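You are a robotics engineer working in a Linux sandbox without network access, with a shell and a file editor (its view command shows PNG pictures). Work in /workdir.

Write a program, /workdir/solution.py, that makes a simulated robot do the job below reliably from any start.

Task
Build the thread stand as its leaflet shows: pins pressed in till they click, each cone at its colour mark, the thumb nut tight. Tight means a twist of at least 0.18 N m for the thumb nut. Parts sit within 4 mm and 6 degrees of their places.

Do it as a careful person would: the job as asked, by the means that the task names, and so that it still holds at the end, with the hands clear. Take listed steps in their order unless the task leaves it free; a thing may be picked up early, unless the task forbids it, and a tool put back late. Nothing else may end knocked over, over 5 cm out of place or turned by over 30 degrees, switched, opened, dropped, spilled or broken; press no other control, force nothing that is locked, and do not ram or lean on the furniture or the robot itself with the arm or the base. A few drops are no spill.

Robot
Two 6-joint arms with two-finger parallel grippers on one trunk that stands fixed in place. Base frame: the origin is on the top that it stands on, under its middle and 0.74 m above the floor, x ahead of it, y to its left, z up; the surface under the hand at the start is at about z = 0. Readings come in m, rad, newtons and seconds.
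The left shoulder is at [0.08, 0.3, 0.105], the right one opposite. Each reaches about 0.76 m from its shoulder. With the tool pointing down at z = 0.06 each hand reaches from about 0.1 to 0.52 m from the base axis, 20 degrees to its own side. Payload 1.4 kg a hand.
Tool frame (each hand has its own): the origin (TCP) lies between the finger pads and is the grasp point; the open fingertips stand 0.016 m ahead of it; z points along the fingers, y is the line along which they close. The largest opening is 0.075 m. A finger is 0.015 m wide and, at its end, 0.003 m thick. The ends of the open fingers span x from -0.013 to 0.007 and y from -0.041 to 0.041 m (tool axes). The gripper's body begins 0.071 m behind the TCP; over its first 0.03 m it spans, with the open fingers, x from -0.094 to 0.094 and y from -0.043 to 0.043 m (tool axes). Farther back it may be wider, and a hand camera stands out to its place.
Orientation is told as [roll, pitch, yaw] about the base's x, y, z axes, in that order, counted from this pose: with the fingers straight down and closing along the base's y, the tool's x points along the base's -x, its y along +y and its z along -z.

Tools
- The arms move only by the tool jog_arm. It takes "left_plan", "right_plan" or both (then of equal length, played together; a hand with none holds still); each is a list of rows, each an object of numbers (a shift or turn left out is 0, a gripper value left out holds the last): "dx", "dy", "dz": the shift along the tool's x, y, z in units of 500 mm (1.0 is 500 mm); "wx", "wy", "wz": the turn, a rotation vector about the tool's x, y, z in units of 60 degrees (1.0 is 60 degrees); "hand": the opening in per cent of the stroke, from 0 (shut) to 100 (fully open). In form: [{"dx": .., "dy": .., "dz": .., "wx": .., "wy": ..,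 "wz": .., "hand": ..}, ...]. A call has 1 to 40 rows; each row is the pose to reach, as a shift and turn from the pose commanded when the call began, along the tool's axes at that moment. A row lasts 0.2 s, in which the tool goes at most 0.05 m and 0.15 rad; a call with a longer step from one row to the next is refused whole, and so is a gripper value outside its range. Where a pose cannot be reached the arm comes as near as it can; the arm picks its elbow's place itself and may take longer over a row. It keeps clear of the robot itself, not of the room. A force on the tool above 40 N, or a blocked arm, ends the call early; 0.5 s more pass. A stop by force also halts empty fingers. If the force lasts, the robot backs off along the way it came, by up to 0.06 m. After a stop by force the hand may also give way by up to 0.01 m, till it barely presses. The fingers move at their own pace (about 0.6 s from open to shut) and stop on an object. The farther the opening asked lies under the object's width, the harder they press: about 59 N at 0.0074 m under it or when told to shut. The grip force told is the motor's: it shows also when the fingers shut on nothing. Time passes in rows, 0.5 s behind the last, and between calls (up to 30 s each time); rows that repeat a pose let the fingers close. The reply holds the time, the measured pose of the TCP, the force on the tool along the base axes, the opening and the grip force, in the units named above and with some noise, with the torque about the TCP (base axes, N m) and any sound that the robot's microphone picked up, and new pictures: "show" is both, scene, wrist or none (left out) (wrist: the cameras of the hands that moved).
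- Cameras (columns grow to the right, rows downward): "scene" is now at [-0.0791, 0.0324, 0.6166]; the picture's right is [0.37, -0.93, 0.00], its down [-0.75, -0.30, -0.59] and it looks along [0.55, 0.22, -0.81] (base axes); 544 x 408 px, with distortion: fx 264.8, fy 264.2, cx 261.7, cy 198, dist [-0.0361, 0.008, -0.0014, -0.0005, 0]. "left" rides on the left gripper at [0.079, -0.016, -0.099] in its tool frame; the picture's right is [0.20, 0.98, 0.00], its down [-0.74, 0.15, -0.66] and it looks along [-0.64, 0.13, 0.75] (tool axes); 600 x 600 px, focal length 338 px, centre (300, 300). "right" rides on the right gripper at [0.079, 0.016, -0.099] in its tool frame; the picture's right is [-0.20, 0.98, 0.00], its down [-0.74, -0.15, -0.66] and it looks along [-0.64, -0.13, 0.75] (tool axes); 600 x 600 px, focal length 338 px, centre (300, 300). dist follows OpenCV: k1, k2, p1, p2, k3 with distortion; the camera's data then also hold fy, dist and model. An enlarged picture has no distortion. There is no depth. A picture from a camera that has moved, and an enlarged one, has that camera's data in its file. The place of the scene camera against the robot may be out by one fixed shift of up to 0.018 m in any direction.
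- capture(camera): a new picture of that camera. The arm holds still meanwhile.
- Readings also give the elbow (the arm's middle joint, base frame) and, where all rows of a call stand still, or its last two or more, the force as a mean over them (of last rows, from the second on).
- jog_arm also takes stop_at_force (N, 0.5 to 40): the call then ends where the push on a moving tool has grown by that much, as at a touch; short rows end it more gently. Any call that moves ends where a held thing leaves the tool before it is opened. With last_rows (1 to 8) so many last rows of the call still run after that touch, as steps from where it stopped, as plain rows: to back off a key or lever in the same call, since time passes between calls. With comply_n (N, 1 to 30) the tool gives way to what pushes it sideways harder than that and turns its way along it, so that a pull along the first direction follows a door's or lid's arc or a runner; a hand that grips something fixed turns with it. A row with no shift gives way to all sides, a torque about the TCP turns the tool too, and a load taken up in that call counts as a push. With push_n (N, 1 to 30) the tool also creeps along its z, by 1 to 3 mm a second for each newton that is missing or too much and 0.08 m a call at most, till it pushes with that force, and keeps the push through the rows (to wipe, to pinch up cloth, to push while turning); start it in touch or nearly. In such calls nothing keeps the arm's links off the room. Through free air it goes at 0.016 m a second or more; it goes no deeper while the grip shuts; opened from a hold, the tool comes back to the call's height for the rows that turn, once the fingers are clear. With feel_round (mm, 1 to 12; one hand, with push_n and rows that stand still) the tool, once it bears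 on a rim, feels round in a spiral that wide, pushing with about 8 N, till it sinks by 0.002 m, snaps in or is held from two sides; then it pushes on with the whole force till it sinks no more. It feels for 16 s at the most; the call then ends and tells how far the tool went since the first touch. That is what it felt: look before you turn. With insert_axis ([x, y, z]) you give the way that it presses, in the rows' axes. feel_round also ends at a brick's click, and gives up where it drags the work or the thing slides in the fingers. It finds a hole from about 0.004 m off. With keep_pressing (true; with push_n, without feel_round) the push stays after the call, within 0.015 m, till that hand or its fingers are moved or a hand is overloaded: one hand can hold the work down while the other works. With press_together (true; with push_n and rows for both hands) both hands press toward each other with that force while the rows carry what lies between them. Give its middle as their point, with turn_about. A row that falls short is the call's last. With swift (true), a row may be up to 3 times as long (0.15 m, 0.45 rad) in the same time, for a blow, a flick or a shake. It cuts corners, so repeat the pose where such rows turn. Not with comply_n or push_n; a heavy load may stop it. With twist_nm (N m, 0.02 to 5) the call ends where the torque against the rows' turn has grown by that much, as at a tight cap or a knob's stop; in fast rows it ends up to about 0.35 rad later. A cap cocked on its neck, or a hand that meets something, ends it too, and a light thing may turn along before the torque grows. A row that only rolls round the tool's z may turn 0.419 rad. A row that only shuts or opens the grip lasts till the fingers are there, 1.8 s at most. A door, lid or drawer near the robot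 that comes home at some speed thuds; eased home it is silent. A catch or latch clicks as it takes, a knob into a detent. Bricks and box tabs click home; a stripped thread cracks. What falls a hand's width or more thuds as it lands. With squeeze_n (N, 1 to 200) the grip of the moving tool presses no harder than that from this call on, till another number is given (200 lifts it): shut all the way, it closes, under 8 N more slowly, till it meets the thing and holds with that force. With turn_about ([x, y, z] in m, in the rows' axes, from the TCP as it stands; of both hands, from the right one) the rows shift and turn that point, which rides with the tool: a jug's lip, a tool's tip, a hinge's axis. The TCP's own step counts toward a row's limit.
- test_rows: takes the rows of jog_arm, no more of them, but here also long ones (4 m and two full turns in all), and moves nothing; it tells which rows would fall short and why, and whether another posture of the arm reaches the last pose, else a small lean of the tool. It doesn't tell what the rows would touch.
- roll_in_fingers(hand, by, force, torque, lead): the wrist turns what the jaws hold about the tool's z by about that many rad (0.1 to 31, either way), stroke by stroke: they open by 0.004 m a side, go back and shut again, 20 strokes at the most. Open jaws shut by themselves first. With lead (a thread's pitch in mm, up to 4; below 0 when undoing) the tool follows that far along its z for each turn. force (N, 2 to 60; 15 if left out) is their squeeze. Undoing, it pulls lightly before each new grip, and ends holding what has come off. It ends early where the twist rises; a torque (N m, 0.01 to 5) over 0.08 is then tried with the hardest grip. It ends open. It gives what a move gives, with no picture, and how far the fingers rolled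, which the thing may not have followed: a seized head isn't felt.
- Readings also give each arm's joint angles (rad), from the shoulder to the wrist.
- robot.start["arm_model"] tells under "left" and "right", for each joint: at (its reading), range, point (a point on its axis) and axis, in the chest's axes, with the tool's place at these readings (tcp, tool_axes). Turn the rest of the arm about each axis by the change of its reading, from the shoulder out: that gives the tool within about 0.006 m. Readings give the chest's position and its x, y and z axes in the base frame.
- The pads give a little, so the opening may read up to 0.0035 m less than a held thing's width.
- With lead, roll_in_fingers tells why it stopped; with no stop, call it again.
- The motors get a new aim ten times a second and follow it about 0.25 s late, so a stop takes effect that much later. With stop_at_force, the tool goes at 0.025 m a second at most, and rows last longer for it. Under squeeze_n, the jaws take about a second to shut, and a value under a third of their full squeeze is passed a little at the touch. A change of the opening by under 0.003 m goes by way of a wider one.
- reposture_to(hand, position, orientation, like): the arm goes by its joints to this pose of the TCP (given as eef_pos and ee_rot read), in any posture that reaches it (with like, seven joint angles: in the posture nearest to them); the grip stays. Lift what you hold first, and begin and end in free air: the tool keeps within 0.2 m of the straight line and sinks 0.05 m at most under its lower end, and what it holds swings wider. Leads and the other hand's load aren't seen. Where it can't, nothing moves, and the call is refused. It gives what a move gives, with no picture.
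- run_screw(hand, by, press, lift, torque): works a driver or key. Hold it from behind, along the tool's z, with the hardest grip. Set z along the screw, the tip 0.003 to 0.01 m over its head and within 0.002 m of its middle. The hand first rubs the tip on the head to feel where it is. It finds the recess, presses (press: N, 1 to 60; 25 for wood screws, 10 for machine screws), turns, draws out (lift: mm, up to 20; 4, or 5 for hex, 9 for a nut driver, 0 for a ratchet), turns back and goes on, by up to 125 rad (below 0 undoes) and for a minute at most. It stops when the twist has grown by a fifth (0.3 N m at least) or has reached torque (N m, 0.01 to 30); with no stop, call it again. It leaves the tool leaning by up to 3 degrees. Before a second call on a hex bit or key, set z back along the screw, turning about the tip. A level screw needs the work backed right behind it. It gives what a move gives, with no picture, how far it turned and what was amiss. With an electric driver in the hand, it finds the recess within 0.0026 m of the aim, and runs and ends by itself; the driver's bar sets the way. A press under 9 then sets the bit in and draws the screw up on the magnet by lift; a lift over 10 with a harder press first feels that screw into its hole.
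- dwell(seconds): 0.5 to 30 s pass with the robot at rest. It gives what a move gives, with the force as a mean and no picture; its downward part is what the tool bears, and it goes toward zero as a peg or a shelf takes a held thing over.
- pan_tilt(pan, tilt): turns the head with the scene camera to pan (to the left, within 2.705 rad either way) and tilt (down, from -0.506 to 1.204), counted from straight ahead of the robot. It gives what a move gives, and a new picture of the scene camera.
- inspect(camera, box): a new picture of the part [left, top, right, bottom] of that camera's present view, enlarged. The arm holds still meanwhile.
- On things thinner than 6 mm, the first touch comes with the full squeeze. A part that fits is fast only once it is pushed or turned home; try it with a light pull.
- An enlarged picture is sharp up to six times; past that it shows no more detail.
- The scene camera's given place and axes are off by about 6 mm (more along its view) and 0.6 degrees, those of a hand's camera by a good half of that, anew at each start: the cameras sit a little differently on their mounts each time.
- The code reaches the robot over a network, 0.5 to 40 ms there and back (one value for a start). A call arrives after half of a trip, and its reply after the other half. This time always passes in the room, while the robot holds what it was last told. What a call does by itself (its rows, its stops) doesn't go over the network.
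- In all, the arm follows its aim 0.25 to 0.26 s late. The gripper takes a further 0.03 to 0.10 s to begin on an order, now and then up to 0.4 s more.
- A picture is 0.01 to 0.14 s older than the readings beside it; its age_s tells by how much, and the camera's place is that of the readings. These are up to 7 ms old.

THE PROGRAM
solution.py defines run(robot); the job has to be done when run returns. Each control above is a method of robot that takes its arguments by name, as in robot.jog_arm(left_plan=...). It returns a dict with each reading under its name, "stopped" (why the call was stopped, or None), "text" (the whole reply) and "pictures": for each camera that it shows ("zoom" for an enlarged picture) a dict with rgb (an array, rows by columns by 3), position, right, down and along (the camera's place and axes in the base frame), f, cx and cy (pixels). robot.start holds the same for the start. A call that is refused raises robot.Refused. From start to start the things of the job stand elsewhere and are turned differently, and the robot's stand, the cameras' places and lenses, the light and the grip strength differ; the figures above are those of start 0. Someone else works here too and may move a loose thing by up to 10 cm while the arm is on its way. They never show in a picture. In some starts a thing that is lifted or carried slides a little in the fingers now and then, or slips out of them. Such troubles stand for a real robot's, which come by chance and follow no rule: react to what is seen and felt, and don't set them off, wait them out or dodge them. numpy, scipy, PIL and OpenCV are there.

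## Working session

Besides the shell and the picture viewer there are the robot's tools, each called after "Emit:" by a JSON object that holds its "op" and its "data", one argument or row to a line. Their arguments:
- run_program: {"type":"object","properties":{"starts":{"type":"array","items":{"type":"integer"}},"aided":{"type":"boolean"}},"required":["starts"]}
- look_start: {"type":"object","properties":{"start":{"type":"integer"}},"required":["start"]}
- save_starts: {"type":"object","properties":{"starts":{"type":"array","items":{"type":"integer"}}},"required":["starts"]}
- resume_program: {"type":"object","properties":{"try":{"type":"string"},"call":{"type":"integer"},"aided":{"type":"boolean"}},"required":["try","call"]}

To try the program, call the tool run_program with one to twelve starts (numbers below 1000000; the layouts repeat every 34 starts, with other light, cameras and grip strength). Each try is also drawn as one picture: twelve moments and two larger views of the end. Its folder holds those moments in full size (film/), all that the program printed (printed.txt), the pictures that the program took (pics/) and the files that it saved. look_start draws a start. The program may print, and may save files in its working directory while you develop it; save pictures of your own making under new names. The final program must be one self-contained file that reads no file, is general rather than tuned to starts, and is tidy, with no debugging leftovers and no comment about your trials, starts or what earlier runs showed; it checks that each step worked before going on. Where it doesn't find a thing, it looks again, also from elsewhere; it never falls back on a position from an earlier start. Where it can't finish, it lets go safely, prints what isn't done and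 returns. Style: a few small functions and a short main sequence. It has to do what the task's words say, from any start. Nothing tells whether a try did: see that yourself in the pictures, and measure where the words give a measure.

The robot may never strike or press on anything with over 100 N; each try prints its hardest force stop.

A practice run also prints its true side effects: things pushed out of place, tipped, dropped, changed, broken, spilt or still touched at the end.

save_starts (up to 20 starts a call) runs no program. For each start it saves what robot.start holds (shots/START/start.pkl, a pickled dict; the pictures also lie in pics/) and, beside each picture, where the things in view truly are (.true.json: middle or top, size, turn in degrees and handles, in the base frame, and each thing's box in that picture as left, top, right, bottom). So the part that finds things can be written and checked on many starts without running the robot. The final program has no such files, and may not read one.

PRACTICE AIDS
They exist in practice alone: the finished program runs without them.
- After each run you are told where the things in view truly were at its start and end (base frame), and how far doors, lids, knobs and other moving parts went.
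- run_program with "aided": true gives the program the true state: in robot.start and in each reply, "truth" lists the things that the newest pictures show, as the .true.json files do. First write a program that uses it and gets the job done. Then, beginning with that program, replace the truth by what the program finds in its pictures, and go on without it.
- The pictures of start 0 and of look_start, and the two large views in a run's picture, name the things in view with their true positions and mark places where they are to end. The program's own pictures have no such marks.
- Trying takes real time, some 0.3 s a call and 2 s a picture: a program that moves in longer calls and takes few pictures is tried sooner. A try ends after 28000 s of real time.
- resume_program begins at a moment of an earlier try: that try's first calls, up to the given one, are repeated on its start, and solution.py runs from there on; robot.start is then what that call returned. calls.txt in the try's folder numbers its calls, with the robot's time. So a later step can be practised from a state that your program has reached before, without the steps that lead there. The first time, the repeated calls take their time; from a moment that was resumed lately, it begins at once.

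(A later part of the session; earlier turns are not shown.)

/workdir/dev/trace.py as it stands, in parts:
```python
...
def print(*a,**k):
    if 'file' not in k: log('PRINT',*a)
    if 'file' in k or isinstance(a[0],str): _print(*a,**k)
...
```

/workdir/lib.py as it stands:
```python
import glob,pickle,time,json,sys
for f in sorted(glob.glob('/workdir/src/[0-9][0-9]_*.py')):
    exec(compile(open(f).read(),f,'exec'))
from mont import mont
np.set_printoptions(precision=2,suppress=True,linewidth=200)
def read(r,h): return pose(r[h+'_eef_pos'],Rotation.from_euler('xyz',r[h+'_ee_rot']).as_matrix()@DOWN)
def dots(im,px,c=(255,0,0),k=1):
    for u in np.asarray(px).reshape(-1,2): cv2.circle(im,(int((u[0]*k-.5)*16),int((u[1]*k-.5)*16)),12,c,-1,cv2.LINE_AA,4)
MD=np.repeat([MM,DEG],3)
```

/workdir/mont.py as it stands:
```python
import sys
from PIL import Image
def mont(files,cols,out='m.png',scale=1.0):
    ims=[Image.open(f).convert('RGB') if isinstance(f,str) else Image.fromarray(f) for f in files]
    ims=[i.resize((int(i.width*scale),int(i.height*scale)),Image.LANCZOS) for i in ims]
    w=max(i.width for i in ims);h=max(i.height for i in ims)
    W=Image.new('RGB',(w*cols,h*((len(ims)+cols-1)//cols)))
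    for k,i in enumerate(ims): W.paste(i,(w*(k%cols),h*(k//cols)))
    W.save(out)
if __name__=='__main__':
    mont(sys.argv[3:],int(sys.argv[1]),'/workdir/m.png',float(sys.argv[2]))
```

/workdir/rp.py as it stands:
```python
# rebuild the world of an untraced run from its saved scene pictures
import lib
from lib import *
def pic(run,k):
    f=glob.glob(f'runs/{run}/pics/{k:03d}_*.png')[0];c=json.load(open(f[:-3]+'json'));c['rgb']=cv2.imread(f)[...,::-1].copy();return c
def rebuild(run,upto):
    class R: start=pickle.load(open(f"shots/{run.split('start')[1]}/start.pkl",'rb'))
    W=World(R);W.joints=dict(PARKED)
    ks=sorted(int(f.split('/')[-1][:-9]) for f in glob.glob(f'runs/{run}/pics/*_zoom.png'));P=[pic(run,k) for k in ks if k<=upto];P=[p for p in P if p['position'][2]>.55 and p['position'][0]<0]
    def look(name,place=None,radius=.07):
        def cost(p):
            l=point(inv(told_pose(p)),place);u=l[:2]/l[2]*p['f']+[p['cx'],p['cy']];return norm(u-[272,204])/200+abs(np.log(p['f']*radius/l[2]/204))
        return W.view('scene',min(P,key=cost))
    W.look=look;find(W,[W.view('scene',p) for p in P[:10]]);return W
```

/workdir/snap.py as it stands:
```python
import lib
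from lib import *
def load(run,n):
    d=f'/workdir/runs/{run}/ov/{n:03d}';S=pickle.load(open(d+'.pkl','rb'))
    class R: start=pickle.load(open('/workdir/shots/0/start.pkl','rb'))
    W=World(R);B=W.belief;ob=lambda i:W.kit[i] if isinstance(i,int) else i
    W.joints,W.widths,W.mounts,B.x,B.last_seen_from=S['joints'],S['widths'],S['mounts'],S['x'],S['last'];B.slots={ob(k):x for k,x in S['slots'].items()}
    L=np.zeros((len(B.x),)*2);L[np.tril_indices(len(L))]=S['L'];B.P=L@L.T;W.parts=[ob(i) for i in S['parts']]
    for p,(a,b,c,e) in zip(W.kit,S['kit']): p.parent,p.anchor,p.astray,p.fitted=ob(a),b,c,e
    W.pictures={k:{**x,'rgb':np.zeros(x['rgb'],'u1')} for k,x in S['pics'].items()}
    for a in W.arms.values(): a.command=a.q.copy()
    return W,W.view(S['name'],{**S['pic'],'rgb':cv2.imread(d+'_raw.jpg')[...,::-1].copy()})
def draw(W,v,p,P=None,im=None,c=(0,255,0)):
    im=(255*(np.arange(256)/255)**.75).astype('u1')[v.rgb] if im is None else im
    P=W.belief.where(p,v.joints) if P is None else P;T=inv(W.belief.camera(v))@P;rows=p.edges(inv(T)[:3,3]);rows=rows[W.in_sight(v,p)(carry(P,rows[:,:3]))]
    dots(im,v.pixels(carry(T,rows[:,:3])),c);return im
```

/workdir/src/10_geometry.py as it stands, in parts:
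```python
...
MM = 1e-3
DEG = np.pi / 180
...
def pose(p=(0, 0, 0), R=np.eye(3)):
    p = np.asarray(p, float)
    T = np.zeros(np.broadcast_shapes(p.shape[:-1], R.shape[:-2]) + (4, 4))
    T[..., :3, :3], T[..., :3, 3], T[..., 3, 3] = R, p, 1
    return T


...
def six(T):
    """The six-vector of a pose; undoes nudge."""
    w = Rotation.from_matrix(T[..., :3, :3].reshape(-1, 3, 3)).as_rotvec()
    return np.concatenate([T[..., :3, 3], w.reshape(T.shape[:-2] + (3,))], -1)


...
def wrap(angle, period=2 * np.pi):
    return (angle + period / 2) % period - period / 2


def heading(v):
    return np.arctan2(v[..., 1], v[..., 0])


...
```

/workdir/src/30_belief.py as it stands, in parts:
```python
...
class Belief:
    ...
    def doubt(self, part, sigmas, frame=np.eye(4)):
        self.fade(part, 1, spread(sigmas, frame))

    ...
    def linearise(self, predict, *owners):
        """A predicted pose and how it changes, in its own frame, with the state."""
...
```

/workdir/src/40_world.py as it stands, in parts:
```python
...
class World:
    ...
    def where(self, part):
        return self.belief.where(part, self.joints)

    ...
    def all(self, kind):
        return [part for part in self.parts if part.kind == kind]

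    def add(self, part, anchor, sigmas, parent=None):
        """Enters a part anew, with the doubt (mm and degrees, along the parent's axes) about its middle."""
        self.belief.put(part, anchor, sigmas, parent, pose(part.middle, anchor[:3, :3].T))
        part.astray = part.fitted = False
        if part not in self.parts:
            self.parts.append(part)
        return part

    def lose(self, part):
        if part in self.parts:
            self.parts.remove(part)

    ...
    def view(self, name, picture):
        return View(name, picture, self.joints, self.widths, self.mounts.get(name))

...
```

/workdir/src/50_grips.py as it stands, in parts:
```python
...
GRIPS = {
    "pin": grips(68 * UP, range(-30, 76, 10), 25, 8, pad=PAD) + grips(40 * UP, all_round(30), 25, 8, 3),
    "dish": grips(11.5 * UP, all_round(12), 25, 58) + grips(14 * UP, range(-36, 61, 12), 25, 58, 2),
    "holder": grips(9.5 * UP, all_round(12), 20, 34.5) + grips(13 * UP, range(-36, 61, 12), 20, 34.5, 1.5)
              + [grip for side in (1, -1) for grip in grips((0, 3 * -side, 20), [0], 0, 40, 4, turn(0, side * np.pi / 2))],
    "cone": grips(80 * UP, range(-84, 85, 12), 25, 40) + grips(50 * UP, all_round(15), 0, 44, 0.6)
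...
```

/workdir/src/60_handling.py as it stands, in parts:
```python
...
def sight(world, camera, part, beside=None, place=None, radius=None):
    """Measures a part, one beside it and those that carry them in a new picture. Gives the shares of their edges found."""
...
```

```bash
cd /workdir && cat src/45_arm.py | sed -n '/^class Arm/,$p'; sed -n '1,/^def by_table/p' src/60_handling.py | head -260
```

```text
class Arm:
    """One arm. Its joints trail their command by their friction, so the command leads by what was last needed."""

    def __init__(self, world, hand):
        self.world, self.robot, self.hand = world, world.robot, hand
        self.command, self.leads = self.q.copy(), {way: way - DROOP for way in (-1, 1)}
        self.heard, self.twist, self.mishaps = "", 0.0, []

    @property
    def q(self):
        return self.world.joints[self.hand]

    @property
    def tool(self):
        return self.world.tool(self.hand)

    @property
    def width(self):
        return self.world.widths[self.hand]

    @property
    def load(self):
        return next((part for part in self.world.parts if part.parent == self.hand), None)

    def jog(self, rows, **options):
        """Runs some rows, and tells why the arm was stopped, if it was."""
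        try:
            reply = self.world.note(self.robot.jog_arm(**{self.hand + "_plan": rows}, **options))
        except self.robot.Refused as refusal:
            self.relax()
            raise Failed(f"a move of the {self.hand} arm was refused: {refusal}") from refusal
        self.heard += str(reply.get("heard") or "")
        self.twist = reply[self.hand + "_ft_torque"][2]
        if reply["stopped"] or any("out of reach" in key for key in reply):
            self.relax()
        return reply["stopped"]

    def relax(self):
        """Makes the present pose the commanded one."""
        T = forward(self.hand, self.q)
        self.command = self.q.copy()
        try:
            angles = Rotation.from_matrix(T[:3, :3] @ DOWN).as_euler("xyz")
            self.world.note(self.robot.reposture_to(hand=self.hand, position=T[:3, 3].tolist(), orientation=angles.tolist()))
        except self.robot.Refused:
            pass

    def play(self, commands, **options):
        """Sends joint angles as rows, and fails where the arm is stopped."""
        path = np.vstack([self.command, np.clip(commands, LOWEST, HIGHEST)])
        path = subdivided(path, (row_lengths(self.hand, path) / 0.95).astype(int) + 1)[1:]
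        for piece in np.array_split(path, (len(path) - 1) // 40 + 1):
            steps = six(inv(forward(self.hand, self.command)) @ forward(self.hand, piece)) / np.repeat([0.5, 60 * DEG], 3)
            self.command = piece[-1]
            reason = self.jog([dict(zip(("dx", "dy", "dz", "wx", "wy", "wz"), step)) for step in steps.tolist()], **options)
            if reason:
                raise Stopped(reason.split(";")[0])

    def follow(self, *legs, learn=True, force=np.zeros(3), **options):
        """Follows legs (motor angles, speed) in one go. Each joint's command leads the way in which it last went."""
        path = [self.q]
        for stops, speed in legs:
            path += list(timed(self.hand, [path[-1], *stops], speed)[1:])
        ways, turned, commands = np.zeros(6, int), path[0], []
        for before, q, drag in zip(path, path[1:], friction(self.hand, path)[1:]):
            turning = (abs(q - before) > 2e-4) & (np.sign(q - before) != ways)
            ways, turned = np.where(turning, np.sign(q - before), ways), np.where(turning, before, turned)
            lead = drag * (self.leads[1] * (1 + ways) + self.leads[-1] * (1 - ways)) / 2
            lead += self.bend(q, force, TIP) + self.sag(q)
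            commands += [before + lead, q + lead] if turning.any() and abs(q - before).max() < 0.03 else [q + lead]
        self.play(commands, **options)
        for way in (-1, 1) if learn else ():
            lead = way * np.clip(way * (self.command - self.q - self.sag(self.q)) / friction(self.hand, self.q), 0.25, 2.2)
            trust = np.clip(norm((forward(self.hand, path[-1]) - forward(self.hand, self.q))[:3, 3]) / 0.003, 0.5, 1)
            self.leads[way] = self.leads[way] + trust * (way * (path[-1] - turned) > 0.008) * (lead - self.leads[way])

    def motors(self, T):
        q = self.world.belief.motors(self.hand, T)
        if leeway(q).min() < -0.01:
            raise Failed(f"out of the {self.hand} arm's reach")
        return q

    def slide(self, T, speed=0.25, **options):
        """Takes the tool straight to a pose."""
        self.follow((self.motors(between(self.tool, T, np.linspace(0, 1, 7)[1:])), speed), **options)

    def approach(self, start, T, speed=0.06, **options):
        """Goes straight from start to T, after a run-up that leaves every joint on a known side of its friction."""
        path = self.motors(between(start, T, np.linspace(0, 1, 7)))
        back = path[0] - np.where(path[1] - path[0] > -3e-4, RUN_UP, -RUN_UP)
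        self.follow(([back], 0.2))
        self.follow((path[:1], 0.06), (path[1:], speed), **options)

    def miss(self, T, tip=(0, 0, 0)):
        return point(T, tip) - point(self.tool, tip)

    def travel(self, goal, opening=None):
        """Goes to motor angles round all that is in the way."""
        world, other, part = self.world, OTHER[self.hand], self.load
        solids, other_arm = world.solids(self.hand, part), world.balls(other, world.joints[other])
        load = part and np.c_[carry(world.belief.own(part), part.balls[:, :3]), part.balls[:, 3]]
        bulky = np.r_[:LINKS, LINKS:len(other_arm[1]):4, -1]

        def gaps(q):
            apart = ball_gaps(*world.balls(self.hand, q, None, load), other_arm[0][bulky], other_arm[1][bulky] + 0.02)
            return np.minimum(apart, clearance(world, self.hand, q, solids, None, load))

        if abs(goal - self.q).max() > 0.03:
            self.follow((route(world, self.hand, self.q, goal, gaps)[1:], 0.65 if part else 0.85), learn=False)
        if abs(goal - self.q).max() > 0.04:
            self.relax()
        if abs(goal - self.q).max() > 0.12:
            raise Failed(f"the {self.hand} arm doesn't get there")
        if opening is not None and abs(opening - self.width) > 0.003:
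            self.open(opening)

    def open(self, width):
        self.jog([{"hand": float(min(100 * width / STROKE, 100))}])

    def shut(self, force):
        self.jog([{"hand": 0}], squeeze_n=force)

    def withdraw(self, gap):
        """Opens the fingers by a gap and draws them back."""
        self.relax()
        self.open(self.width + 0.002 + gap)
        path = self.world.belief.motors(self.hand, between(self.tool, backed(self.tool), np.linspace(0, 1, 7)))
        self.follow((np.clip(path, LOWEST, HIGHEST), 0.2), learn=False)

    def bend(self, q, force, tip):
        """How far the commands must lead for a force at a point of the tool's frame."""
        true = q + self.world.belief.joint_error(self.hand, q)
        return jacobian(self.hand, true).T @ np.r_[force, np.cross(forward(self.hand, true)[:3, :3] @ tip, force)] / STIFFNESS

    def sag(self, q):
        """How far the commands must lead for the weight of the load."""
        part = self.load
        return self.bend(q, WEIGHTS.get(part.kind, 0) * UP, point(self.world.belief.own(part), part.middle)) if part else 0

    def qualms(self, q):
        """What postures cost for being near those in which something went wrong."""
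        return sum(2 * np.exp(-6 * ((q - at) ** 2).sum(-1)) for at in self.mishaps)

    def push(self, T, force, tip, shakes=4):
        """Holds the tool at a pose and pushes with a force at a point of its frame, shaking the friction off."""
        aim = self.motors(T) + self.bend(self.motors(T), force, tip)
        shake = friction(self.hand, aim) * [0.9, 0.9, -0.9, 0.9, -0.9, 0.9]
        shaking = np.outer((-1) ** np.arange(shakes), shake).repeat(2, axis=0)
        self.play(np.vstack([np.linspace(self.command, aim, 3 + int(norm(force) / 5))[1:], aim + shaking, aim]))


def use(world, hand):
    """An arm, after the other has gone out of its way."""
    other = world.arms[OTHER[hand]]
    if not other.load:
        other.travel(PARKED[other.hand])
    return world.arms[hand]


def park(world):
    for hand in sorted(SIDE, key=lambda hand: -world.tool(hand)[2, 3]):
        world.arms[hand].travel(PARKED[hand])


# ---------------------------------------------------------------- taking parts

def lost(world, part):
    """Strikes a part from those that are known, and gives the failure to raise."""
    if part.parent in SIDE:
        world.add(part, world.where(part), [20] * 6)
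    elif world.troubles:
        world.suspect.append(world.middle(part))
    world.lose(part)
    return Failed(f"the {part.name} is not where it was")


def straying(world, part):
    """Covariance of a move that a part may have made unseen: in the fingers, in its seat or over the table."""
    if part.parent in SIDE:
        return spread([4, 0.4, 4, 1, 7, 1], inv(world.belief.own(part)) @ pose(PAD))
    if world.base in stack(part.parent):
        return spread([0, 0, 0 if part.fitted else 8, 1.2, 1.2, 1.2])
    level = pose(part.middle, world.where(part)[:3, :3].T)
    return spread([7, 7, 3, 3, 3, 5] if part.kind in GRIPS else [5, 5, 0, 0, 0, 2], level)


def stack(part):
    """A part after those that carry it."""
    return stack(part.parent) + [part] if isinstance(part, Part) else []


def sight(world, camera, part, beside=None, place=None, radius=None):
    """Measures a part, one beside it and those that carry them in a new picture. Gives the shares of their edges found."""
    view = world.look(camera, world.middle(part) if place is None else place, radius or part.size + 0.035)
    parts = stack(beside) + stack(part.parent)
    parts += [bar for bar in world.all("bar") if bar.parent in parts and bar.fitted and bar is not part] + [part]
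    shares = {each: world.measure(view, each, straying(world, each)) for each in parts}
    if part.parent is None and (shares[part] or 0) > 0.5:
        note_heaps(world, [view])
    return shares


def seen(world, hand, part):
    """Measures a part with a hand's camera and, unless that shows it well, with the head's."""
    share = sight(world, hand, part)[part] or 0
    if share < 0.65 or part.size > 0.1:
        share = max(share, sight(world, "scene", part)[part] or 0)
    return share >= 0.5


def grasp(world, arm, part, grip, gap):
    """Shuts the fingers on a part, which they centre and square, and checks that they hold it."""
    T = inv(arm.tool) @ world.where(part)
    arm.shut(SQUEEZE[part.kind])
    if not -0.0055 < arm.width - grip.width < 0.004:
        arm.withdraw(gap + max(grip.width - arm.width, 0))
        raise Failed(f"the fingers missed the {part.name}")
    turns = spins(part, 360)
    errors = six(T @ turns @ grip.pose)
    anchor = nudge(errors[norm(errors[:, 3:], axis=1).argmin()] * [1, 0, 1, 0, 1, 0]) @ inv(grip.pose)
    world.belief.put(part, anchor, [1.5, 0.6, 1.5, 0.8, 2, 0.8], arm.hand, inv(anchor) @ pose(PAD))
    part.astray = part.fitted = False


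def check_hold(world, arm, part):
    if arm.width < 0.003:
        raise lost(world, part)


def reach_for(world, arm, part, tool, opening):
    """Brings the open fingers round a part by sight. Tells False if things don't lie as the reach was planned for."""
    held = inv(world.where(part)) @ tool
    arm.travel(arm.motors(backed(tool)), opening)
    for _ in range(3):
        if not seen(world, arm.hand, part):
            raise Failed(f"the {part.name} can't be seen") if part.parent in SIDE else lost(world, part)
        goal = world.where(part) @ held
        move = six(inv(tool) @ goal)
        fingers = carry(goal, hand_balls(arm.hand, arm.width)[:, :3])
        sunk = (world.heap_height(fingers) > np.maximum(fingers[:, 2], 0.005)).any()
        if part.parent not in SIDE and (norm(move[:3]) > 0.008 or norm(move[3:]) > 8 * DEG or sunk):
            return False
        arm.approach(backed(goal, 0.038), backed(goal, 0.02), 0.1)
        if seen(world, arm.hand, part) and norm(arm.miss(backed(world.where(part) @ held, 0.02))) < 0.008:
            goal = world.where(part) @ held
            arm.slide(goal, 0.08, learn=False)
            for beyond in (0, 1):
                if 0.003 < norm(arm.miss(goal)) < 0.0065:
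                    arm.push(shifted(goal, beyond * arm.miss(goal)), np.zeros(3), TIP)
            if norm(arm.miss(goal)) < 0.0035:
                return True
        arm.slide(backed(goal))
    raise Failed(f"the fingers don't get round the {part.name}")


def lift_of(world, part):
    """How far a part must rise to be free, as it may sit on a pin or the mast, or in the socket."""
    low = world.where(part)[:3, 3]
    tops = [point(world.where(spike), 2 * spike.middle) for spike in world.all("pin") + world.all("mast") if spike.fitted]
    tops.append(point(world.where(world.base), SOCKET_TOP * UP))
    return max([LIFT] + [top[2] - low[2] + 0.02 for top in tops if norm((top - low)[:2]) < 0.015])


def lift(world, arm, part, rise):
    """Lifts a part off. One that stands in a hole is first set upright, and let down again if it jams there."""
    T = world.where(part)
    if part.kind not in ("pin", "mast") or tilt(T) > 10 * DEG:
        return arm.slide(shifted(arm.tool, rise * UP), 0.15, learn=False)
    upright = T @ nudge(np.r_[0, 0, 0, np.cross(UP, T[2, :3])]) @ inv(T) @ arm.tool
    raised = shifted(upright, rise * UP)
    for _ in range(3):
        arm.push(upright, WEIGHTS[part.kind] * UP, PAD)
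        arm.slide(raised, 0.12, learn=False)
        if arm.miss(raised)[2] > 0.008:
            arm.push(raised, WEIGHTS[part.kind] * UP, PAD)
        if arm.miss(raised)[2] < 0.012:
            return
        arm.slide(upright, 0.1, learn=False)
    raise Failed(f"the {part.name} doesn't come out")


def ways_to_take(world, part, hand):
    """For each grip: the cost of taking a part with it, the tool's pose, and the gap that the open fingers leave."""
    if part.parent in SIDE:
        return np.array([0 if part.parent == hand else np.inf]), None, None
    ways = [ways_to_hold(world, part, hand, world.where(part), gap, lift_of(world, part)) for gap in (TAKING_GAP, NARROW_GAP)]
    narrow = ways[1][0] + 2 < ways[0][0]
    return (np.where(narrow, ways[1][0] + 2, ways[0][0]), np.where(narrow[:, None, None], ways[1][1], ways[0][1]),
            np.where(narrow, NARROW_GAP, TAKING_GAP))


def take(world, hand, part, later_costs):
    """Picks a part up with the grip that costs least, now and later."""
    arm = use(world, hand)
    for _ in range(4):
        if part.parent == hand:
            return
        costs, tools, gaps = ways_to_take(world, part, hand)
        best = (costs + later_costs).argmin()
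        grip, rise = GRIPS[part.kind][best], lift_of(world, part)
        if not np.isfinite((costs + later_costs)[best]):
            break
        if reach_for(world, arm, part, tools[best], grip.width + gaps[best]):
            grasp(world, arm, part, grip, gaps[best])
            lift(world, arm, part, rise)
            check_hold(world, arm, part)
            seen(world, hand, part)
            return
    raise Failed(f"found no way to take the {part.name}")


# ---------------------------------------------------------------- changing the grip: by the table, or from hand to hand

def resting_places(world, part, hand, wanted):
    """Free places for a part, from which a hand can take it with a wanted grip, each with the cost of that."""
    spots = np.random.default_rng(0).permutation(np.mgrid[0.1:0.39:0.02, -0.6:0.61:0.02, 0:1].reshape(3, -1).T)
    spots[:, 2] = ground(world, spots)
    level = (ground(world, spots[:, None] + (part.size + 0.012) * ring(12)) == spots[:, 2:]).all(1)
    room = distance(spots + 0.005 * UP, world.solids(part, *world.all("rack"), *world.all("board")))
    level &= world.heap_height(spots[:, None] + (part.size + 0.03) * ring(12)).max(1) == 0
    far = norm((spots[:, None] - [shoulder(hand), shoulder(OTHER[hand])])[..., :2], axis=-1)
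    merit = np.minimum(room, 0.11) - 0.3 * abs(far - 0.36).mean(1) - 9 * (~level | (room < part.size + 0.02) | (far[:, 0] > 0.58))
    picked = []
    while len(picked) < 8 and merit.max() > -1:
        picked.append(spots[merit.argmax()])
        merit[norm(spots - picked[-1], axis=1) < 0.09] = -9
    flat = [T for T in stances(part) if tilt(T) < 0.1 or abs(tilt(T) - 1.65) < 0.15]
    for poses in ([shifted(flat[0], spot) for spot in picked],
                  [shifted(T, spot) for T in flat[1::len(flat) // 7 + 1] for spot in picked[:4]]):
        yield [(retaking_cost(world, part, T, wanted), T) for T in poses]


def retaking_cost(world, part, T, wanted):
    return min((ways_to_hold(world, part, hand, T, TAKING_GAP, LIFT, among=GRIPS[part.kind])[0] + wanted[hand]).min()
               if np.isfinite(wanted[hand]).any() else np.inf for hand in SIDE)


def ways_to_put(world, part, hand, places):
    """For each grip: the least cost of putting a part at one of some places, and the tool's pose."""
    costs, tools = zip(*(ways_to_hold(world, part, hand, T, LEAVING_GAP, LIFT) for _, T in places))
    costs = np.array(costs) + [[cost] for cost, _ in places]
    return costs.min(0), np.array(tools)[costs.argmin(0), np.arange(costs.shape[1])]


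def put_down(world, arm, part, places):
    costs, tools = ways_to_put(world, part, arm.hand, places)
    if not np.isfinite(costs[0]):
        raise Failed(f"found no place for the {part.name}")
    place = tools[0] @ world.belief.own(part)
    arm.travel(arm.motors(shifted(tools[0], LIFT * UP)))
    check_hold(world, arm, part)
    sight(world, arm.hand, part)
    sight(world, "scene", part)
    tool = place @ inv(world.belief.own(part))
    arm.approach(shifted(tool, 0.03 * UP), shifted(tool, 0.014 * UP), 0.1)
    arm.slide(shifted(tool, -0.003 * UP), 0.06, learn=False)
    check_hold(world, arm, part)
    world.add(part, place, [4, 4, 1, 1, 1, 5])
    arm.withdraw(LEAVING_GAP)
    if not seen(world, arm.hand, part):
        raise lost(world, part)


def by_table(world, part, hand, wanted):
```

Emit:
{"op": "save_starts", "data": {
  "starts": [103]
}}

```text
shots/103: start.pkl, pics/000_scene.true.json, pics/000_right.true.json, pics/000_left.true.json
```

```bash
cd /workdir && export OMP_NUM_THREADS=1 OPENBLAS_NUM_THREADS=1 && cat > a.py <<'E'
from snap import *
import sys
def off(W):
    bar=W.all('bar')[0];T,H=W.belief.linearise(lambda:inv(W.where(W.base))@W.where(bar),bar)
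    return six(T)[:2]/MM,np.sqrt(np.diag(H@W.belief.P@H.T))[:2]/MM,wrap(heading(T[:3,0]),np.pi)/DEG
for r in sorted(glob.glob('runs/031_*')+glob.glob('runs/027_*')):
    run=r[5:];n=max(int(f[-7:-4]) for f in glob.glob(r+'/ov/*.pkl'))
    W,v=load(run,n);bar=W.all('bar')[0];a=off(W)
    W.look=lambda *a,**k:v
    s=sight(W,'scene',bar);b=off(W)
    print(run,v.name,'before',a[0].round(1),'after',b[0].round(1),'sig',b[1].round(1),'yaw %.1f'%b[2],[round(x or 0,2) for x in s.values()])
E
python3 a.py
```

```text
027_start58 scene before [-0.   0.1] after [-0.1 -0.1] sig [0.3 0.3] yaw -1.3 [np.float64(1.0), np.float64(0.9), np.float64(0.93)]
027_start60 scene before [ 0.3 -1.5] after [-0.2 -1.5] sig [0.2 0.3] yaw -3.3 [np.float64(0.95), np.float64(0.89), np.float64(0.93)]
027_start62 scene before [-0.2 -0.8] after [-0.4 -0.7] sig [0.3 0.2] yaw -2.1 [np.float64(0.9), np.float64(0.84), np.float64(0.91)]
027_start63 scene before [ 0.1 -0.2] after [ 0.2 -0.6] sig [0.4 0.2] yaw -1.5 [np.float64(0.99), np.float64(0.91), np.float64(0.92)]
027_start64 scene before [ 0.4 -0.5] after [ 0.7 -1.1] sig [0.3 0.3] yaw -1.2 [np.float64(0.96), np.float64(0.86), np.float64(0.99)]
027_start65 scene before [-0.3 -0.4] after [-0.5 -0.5] sig [0.3 0.2] yaw -3.2 [np.float64(0.98), np.float64(0.96), np.float64(0.82)]
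027_start66 scene before [ 0.6 -0.1] after [-0.1 -0.1] sig [0.2 0.3] yaw -2.7 [np.float64(1.0), np.float64(0.86), np.float64(0.95)]
027_start67 scene before [-0.5 -0. ] after [ 0.3 -0.7] sig [0.2 0.3] yaw 2.0 [np.float64(0.98), np.float64(0.91), np.float64(0.94)]
027_start71 scene before [-0.4 -0. ] after [-0.1 -0.4] sig [0.3 0.4] yaw -2.7 [np.float64(0.96), np.float64(0.86), np.float64(0.96)]
027_start72 scene before [ 0.4 -0.7] after [ 0.6 -0.4] sig [0.2 0.3] yaw -3.3 [np.float64(1.0), np.float64(0.93), np.float64(0.98)]
027_start84 scene before [ 0.1 -0.4] after [ 0.  -0.5] sig [0.2 0.3] yaw -0.8 [np.float64(1.0), np.float64(0.93), np.float64(0.9)]
027_start87 scene before [ 0.7 -1.6] after [ 0.5 -0.5] sig [0.2 0.3] yaw 0.9 [np.float64(0.99), np.float64(0.98), np.float64(0.97)]
031_start75 scene before [ 0.8 -1.2] after [ 1.  -1.1] sig [0.3 0.2] yaw -0.3 [np.float64(0.92), np.float64(0.89), np.float64(0.99)]
031_start76 scene before [ 0.2 -0.5] after [-0.1 -0.6] sig [0.2 0.3] yaw 0.5 [np.float64(0.91), np.float64(0.86), np.float64(0.96)]
031_start77 scene before [ 0.5 -0.6] after [-0. -1.] sig [0.3 0.2] yaw 0.5 [np.float64(1.0), np.float64(0.96), np.float64(0.97)]
031_start79 scene before [ 0.3 -0.3] after [ 0.5 -0.3] sig [0.3 0.2] yaw -2.7 [np.float64(1.0), np.float64(0.94), np.float64(0.97)]
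031_start83 scene before [-1.3 -1.1] after [ 0.2 -0.3] sig [0.3 0.4] yaw -1.9 [np.float64(1.0), np.float64(0.95), np.float64(0.94)]
031_start86 scene before [ 0.1 -0.4] after [ 0.3 -0.6] sig [0.3 0.2] yaw 0.0 [np.float64(1.0), np.float64(0.9), np.float64(0.94)]
031_start88 scene before [-0.3 -0.5] after [ 0.3 -0.7] sig [0.3 0.3] yaw 0.3 [np.float64(0.97), np.float64(0.86), np.float64(0.97)]
031_start89 scene before [-0.4 -0.7] after [-0.2 -0.9] sig [0.3 0.2] yaw 0.9 [np.float64(1.0), 0, np.float64(0.97)]
031_start90 scene before [ 0.7 -0.6] after [ 0.3 -0.7] sig [0.3 0.3] yaw -1.1 [np.float64(0.97), np.float64(0.89), np.float64(0.94)]
031_start91 scene before [-0.6 -0.3] after [-0.7 -0.7] sig [0.2 0.3] yaw -0.0 [np.float64(1.0), np.float64(0.87), np.float64(0.93)]
031_start93 scene before [ 0.5 -0.5] after [ 0.1 -0.4] sig [0.3 0.2] yaw 1.2 [np.float64(1.0), 0, np.float64(0.98)]
031_start95 scene before [ 0.8 -0.7] after [ 0.8 -0.8] sig [0.3 0.2] yaw -1.6 [np.float64(1.0), np.float64(1.0), np.float64(0.79)]
```

```bash
cd /workdir && export OMP_NUM_THREADS=1 OPENBLAS_NUM_THREADS=1 && cat > b.py <<'E'
from rp import *
from snap import draw
run='032_start103'
W=rebuild(run,30)
ks=sorted(int(f.split('/')[-1][:-9]) for f in glob.glob(f'runs/{run}/pics/*_zoom.png'))
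P=[(k,pic(run,k)) for k in ks[-45:]];P=[(k,p) for k,p in P if p['position'][2]>.55 and p['position'][0]<0]
mast=[p for p in W.kit if p.kind=='mast'][0];bar=[p for p in W.kit if p.kind=='bar'][0]
for p in list(W.parts):
    if p.kind in GRIPS: W.lose(p)
ims=[]
for k,p in P[-8:]:
    W.add(mast,pose((0,0,.007)),[.3,.3,.3,.1,.1,2],W.base);W.belief.doubt(mast,[0,0,0,.5,.5,2.5]);W.add(bar,pose((0,0,.205)),[.5,.5,.3,1,1,3],mast);mast.fitted=bar.fitted=True
    v=W.view('scene',p);W.look=lambda *a,**k:v;W.just_seen={}
    s=sight(W,'scene',bar);T=inv(W.where(W.base))@W.where(bar)
    print(k,(six(T)[:2]/MM).round(1),[round(float(x or 0),2) for x in s.values()])
    im=draw(W,v,bar,im=draw(W,v,mast,im=draw(W,v,W.base)));cv2.imwrite(f'/tmp/l{k}.png',im[...,::-1]);ims.append(f'/tmp/l{k}.png')
import os;os.system('python3 mont.py 3 0.8 '+' '.join(ims[-6:]))
E
python3 b.py
```

```text
659 [ 0.9 -0.9] [0.27, 0.56, 0.34]
665 [-1.   0.8] [0.36, 0.63, 0.49]
678 [-0.6 -0.2] [0.65, 0.82, 0.66]
682 [ 2.7 -0.2] [0.62, 0.73, 0.6]
687 [ 0.7 -0.1] [0.67, 0.87, 0.59]
691 [ 1.4 -0.9] [0.62, 0.6, 0.51]
697 [ 5.2 -0.9] [0.59, 0.71, 0.59]
832 [-0.8 -6. ] [0.6, 0.66, 0.79]
```

View /workdir/m.png

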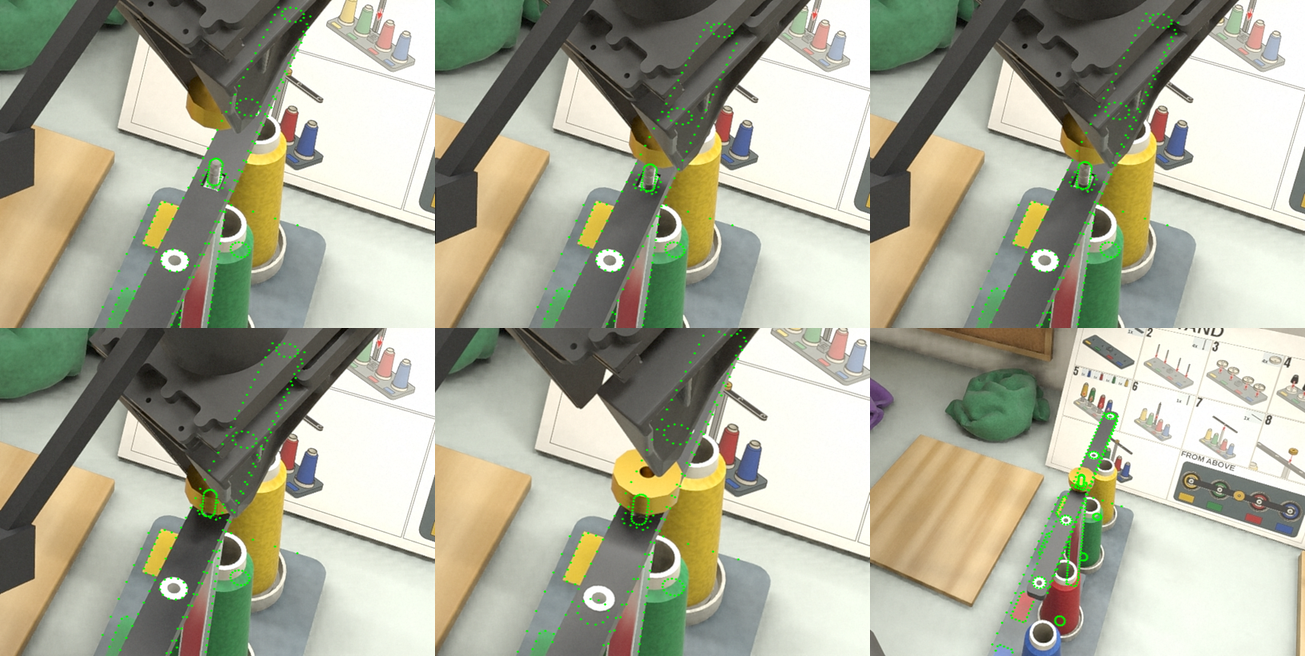

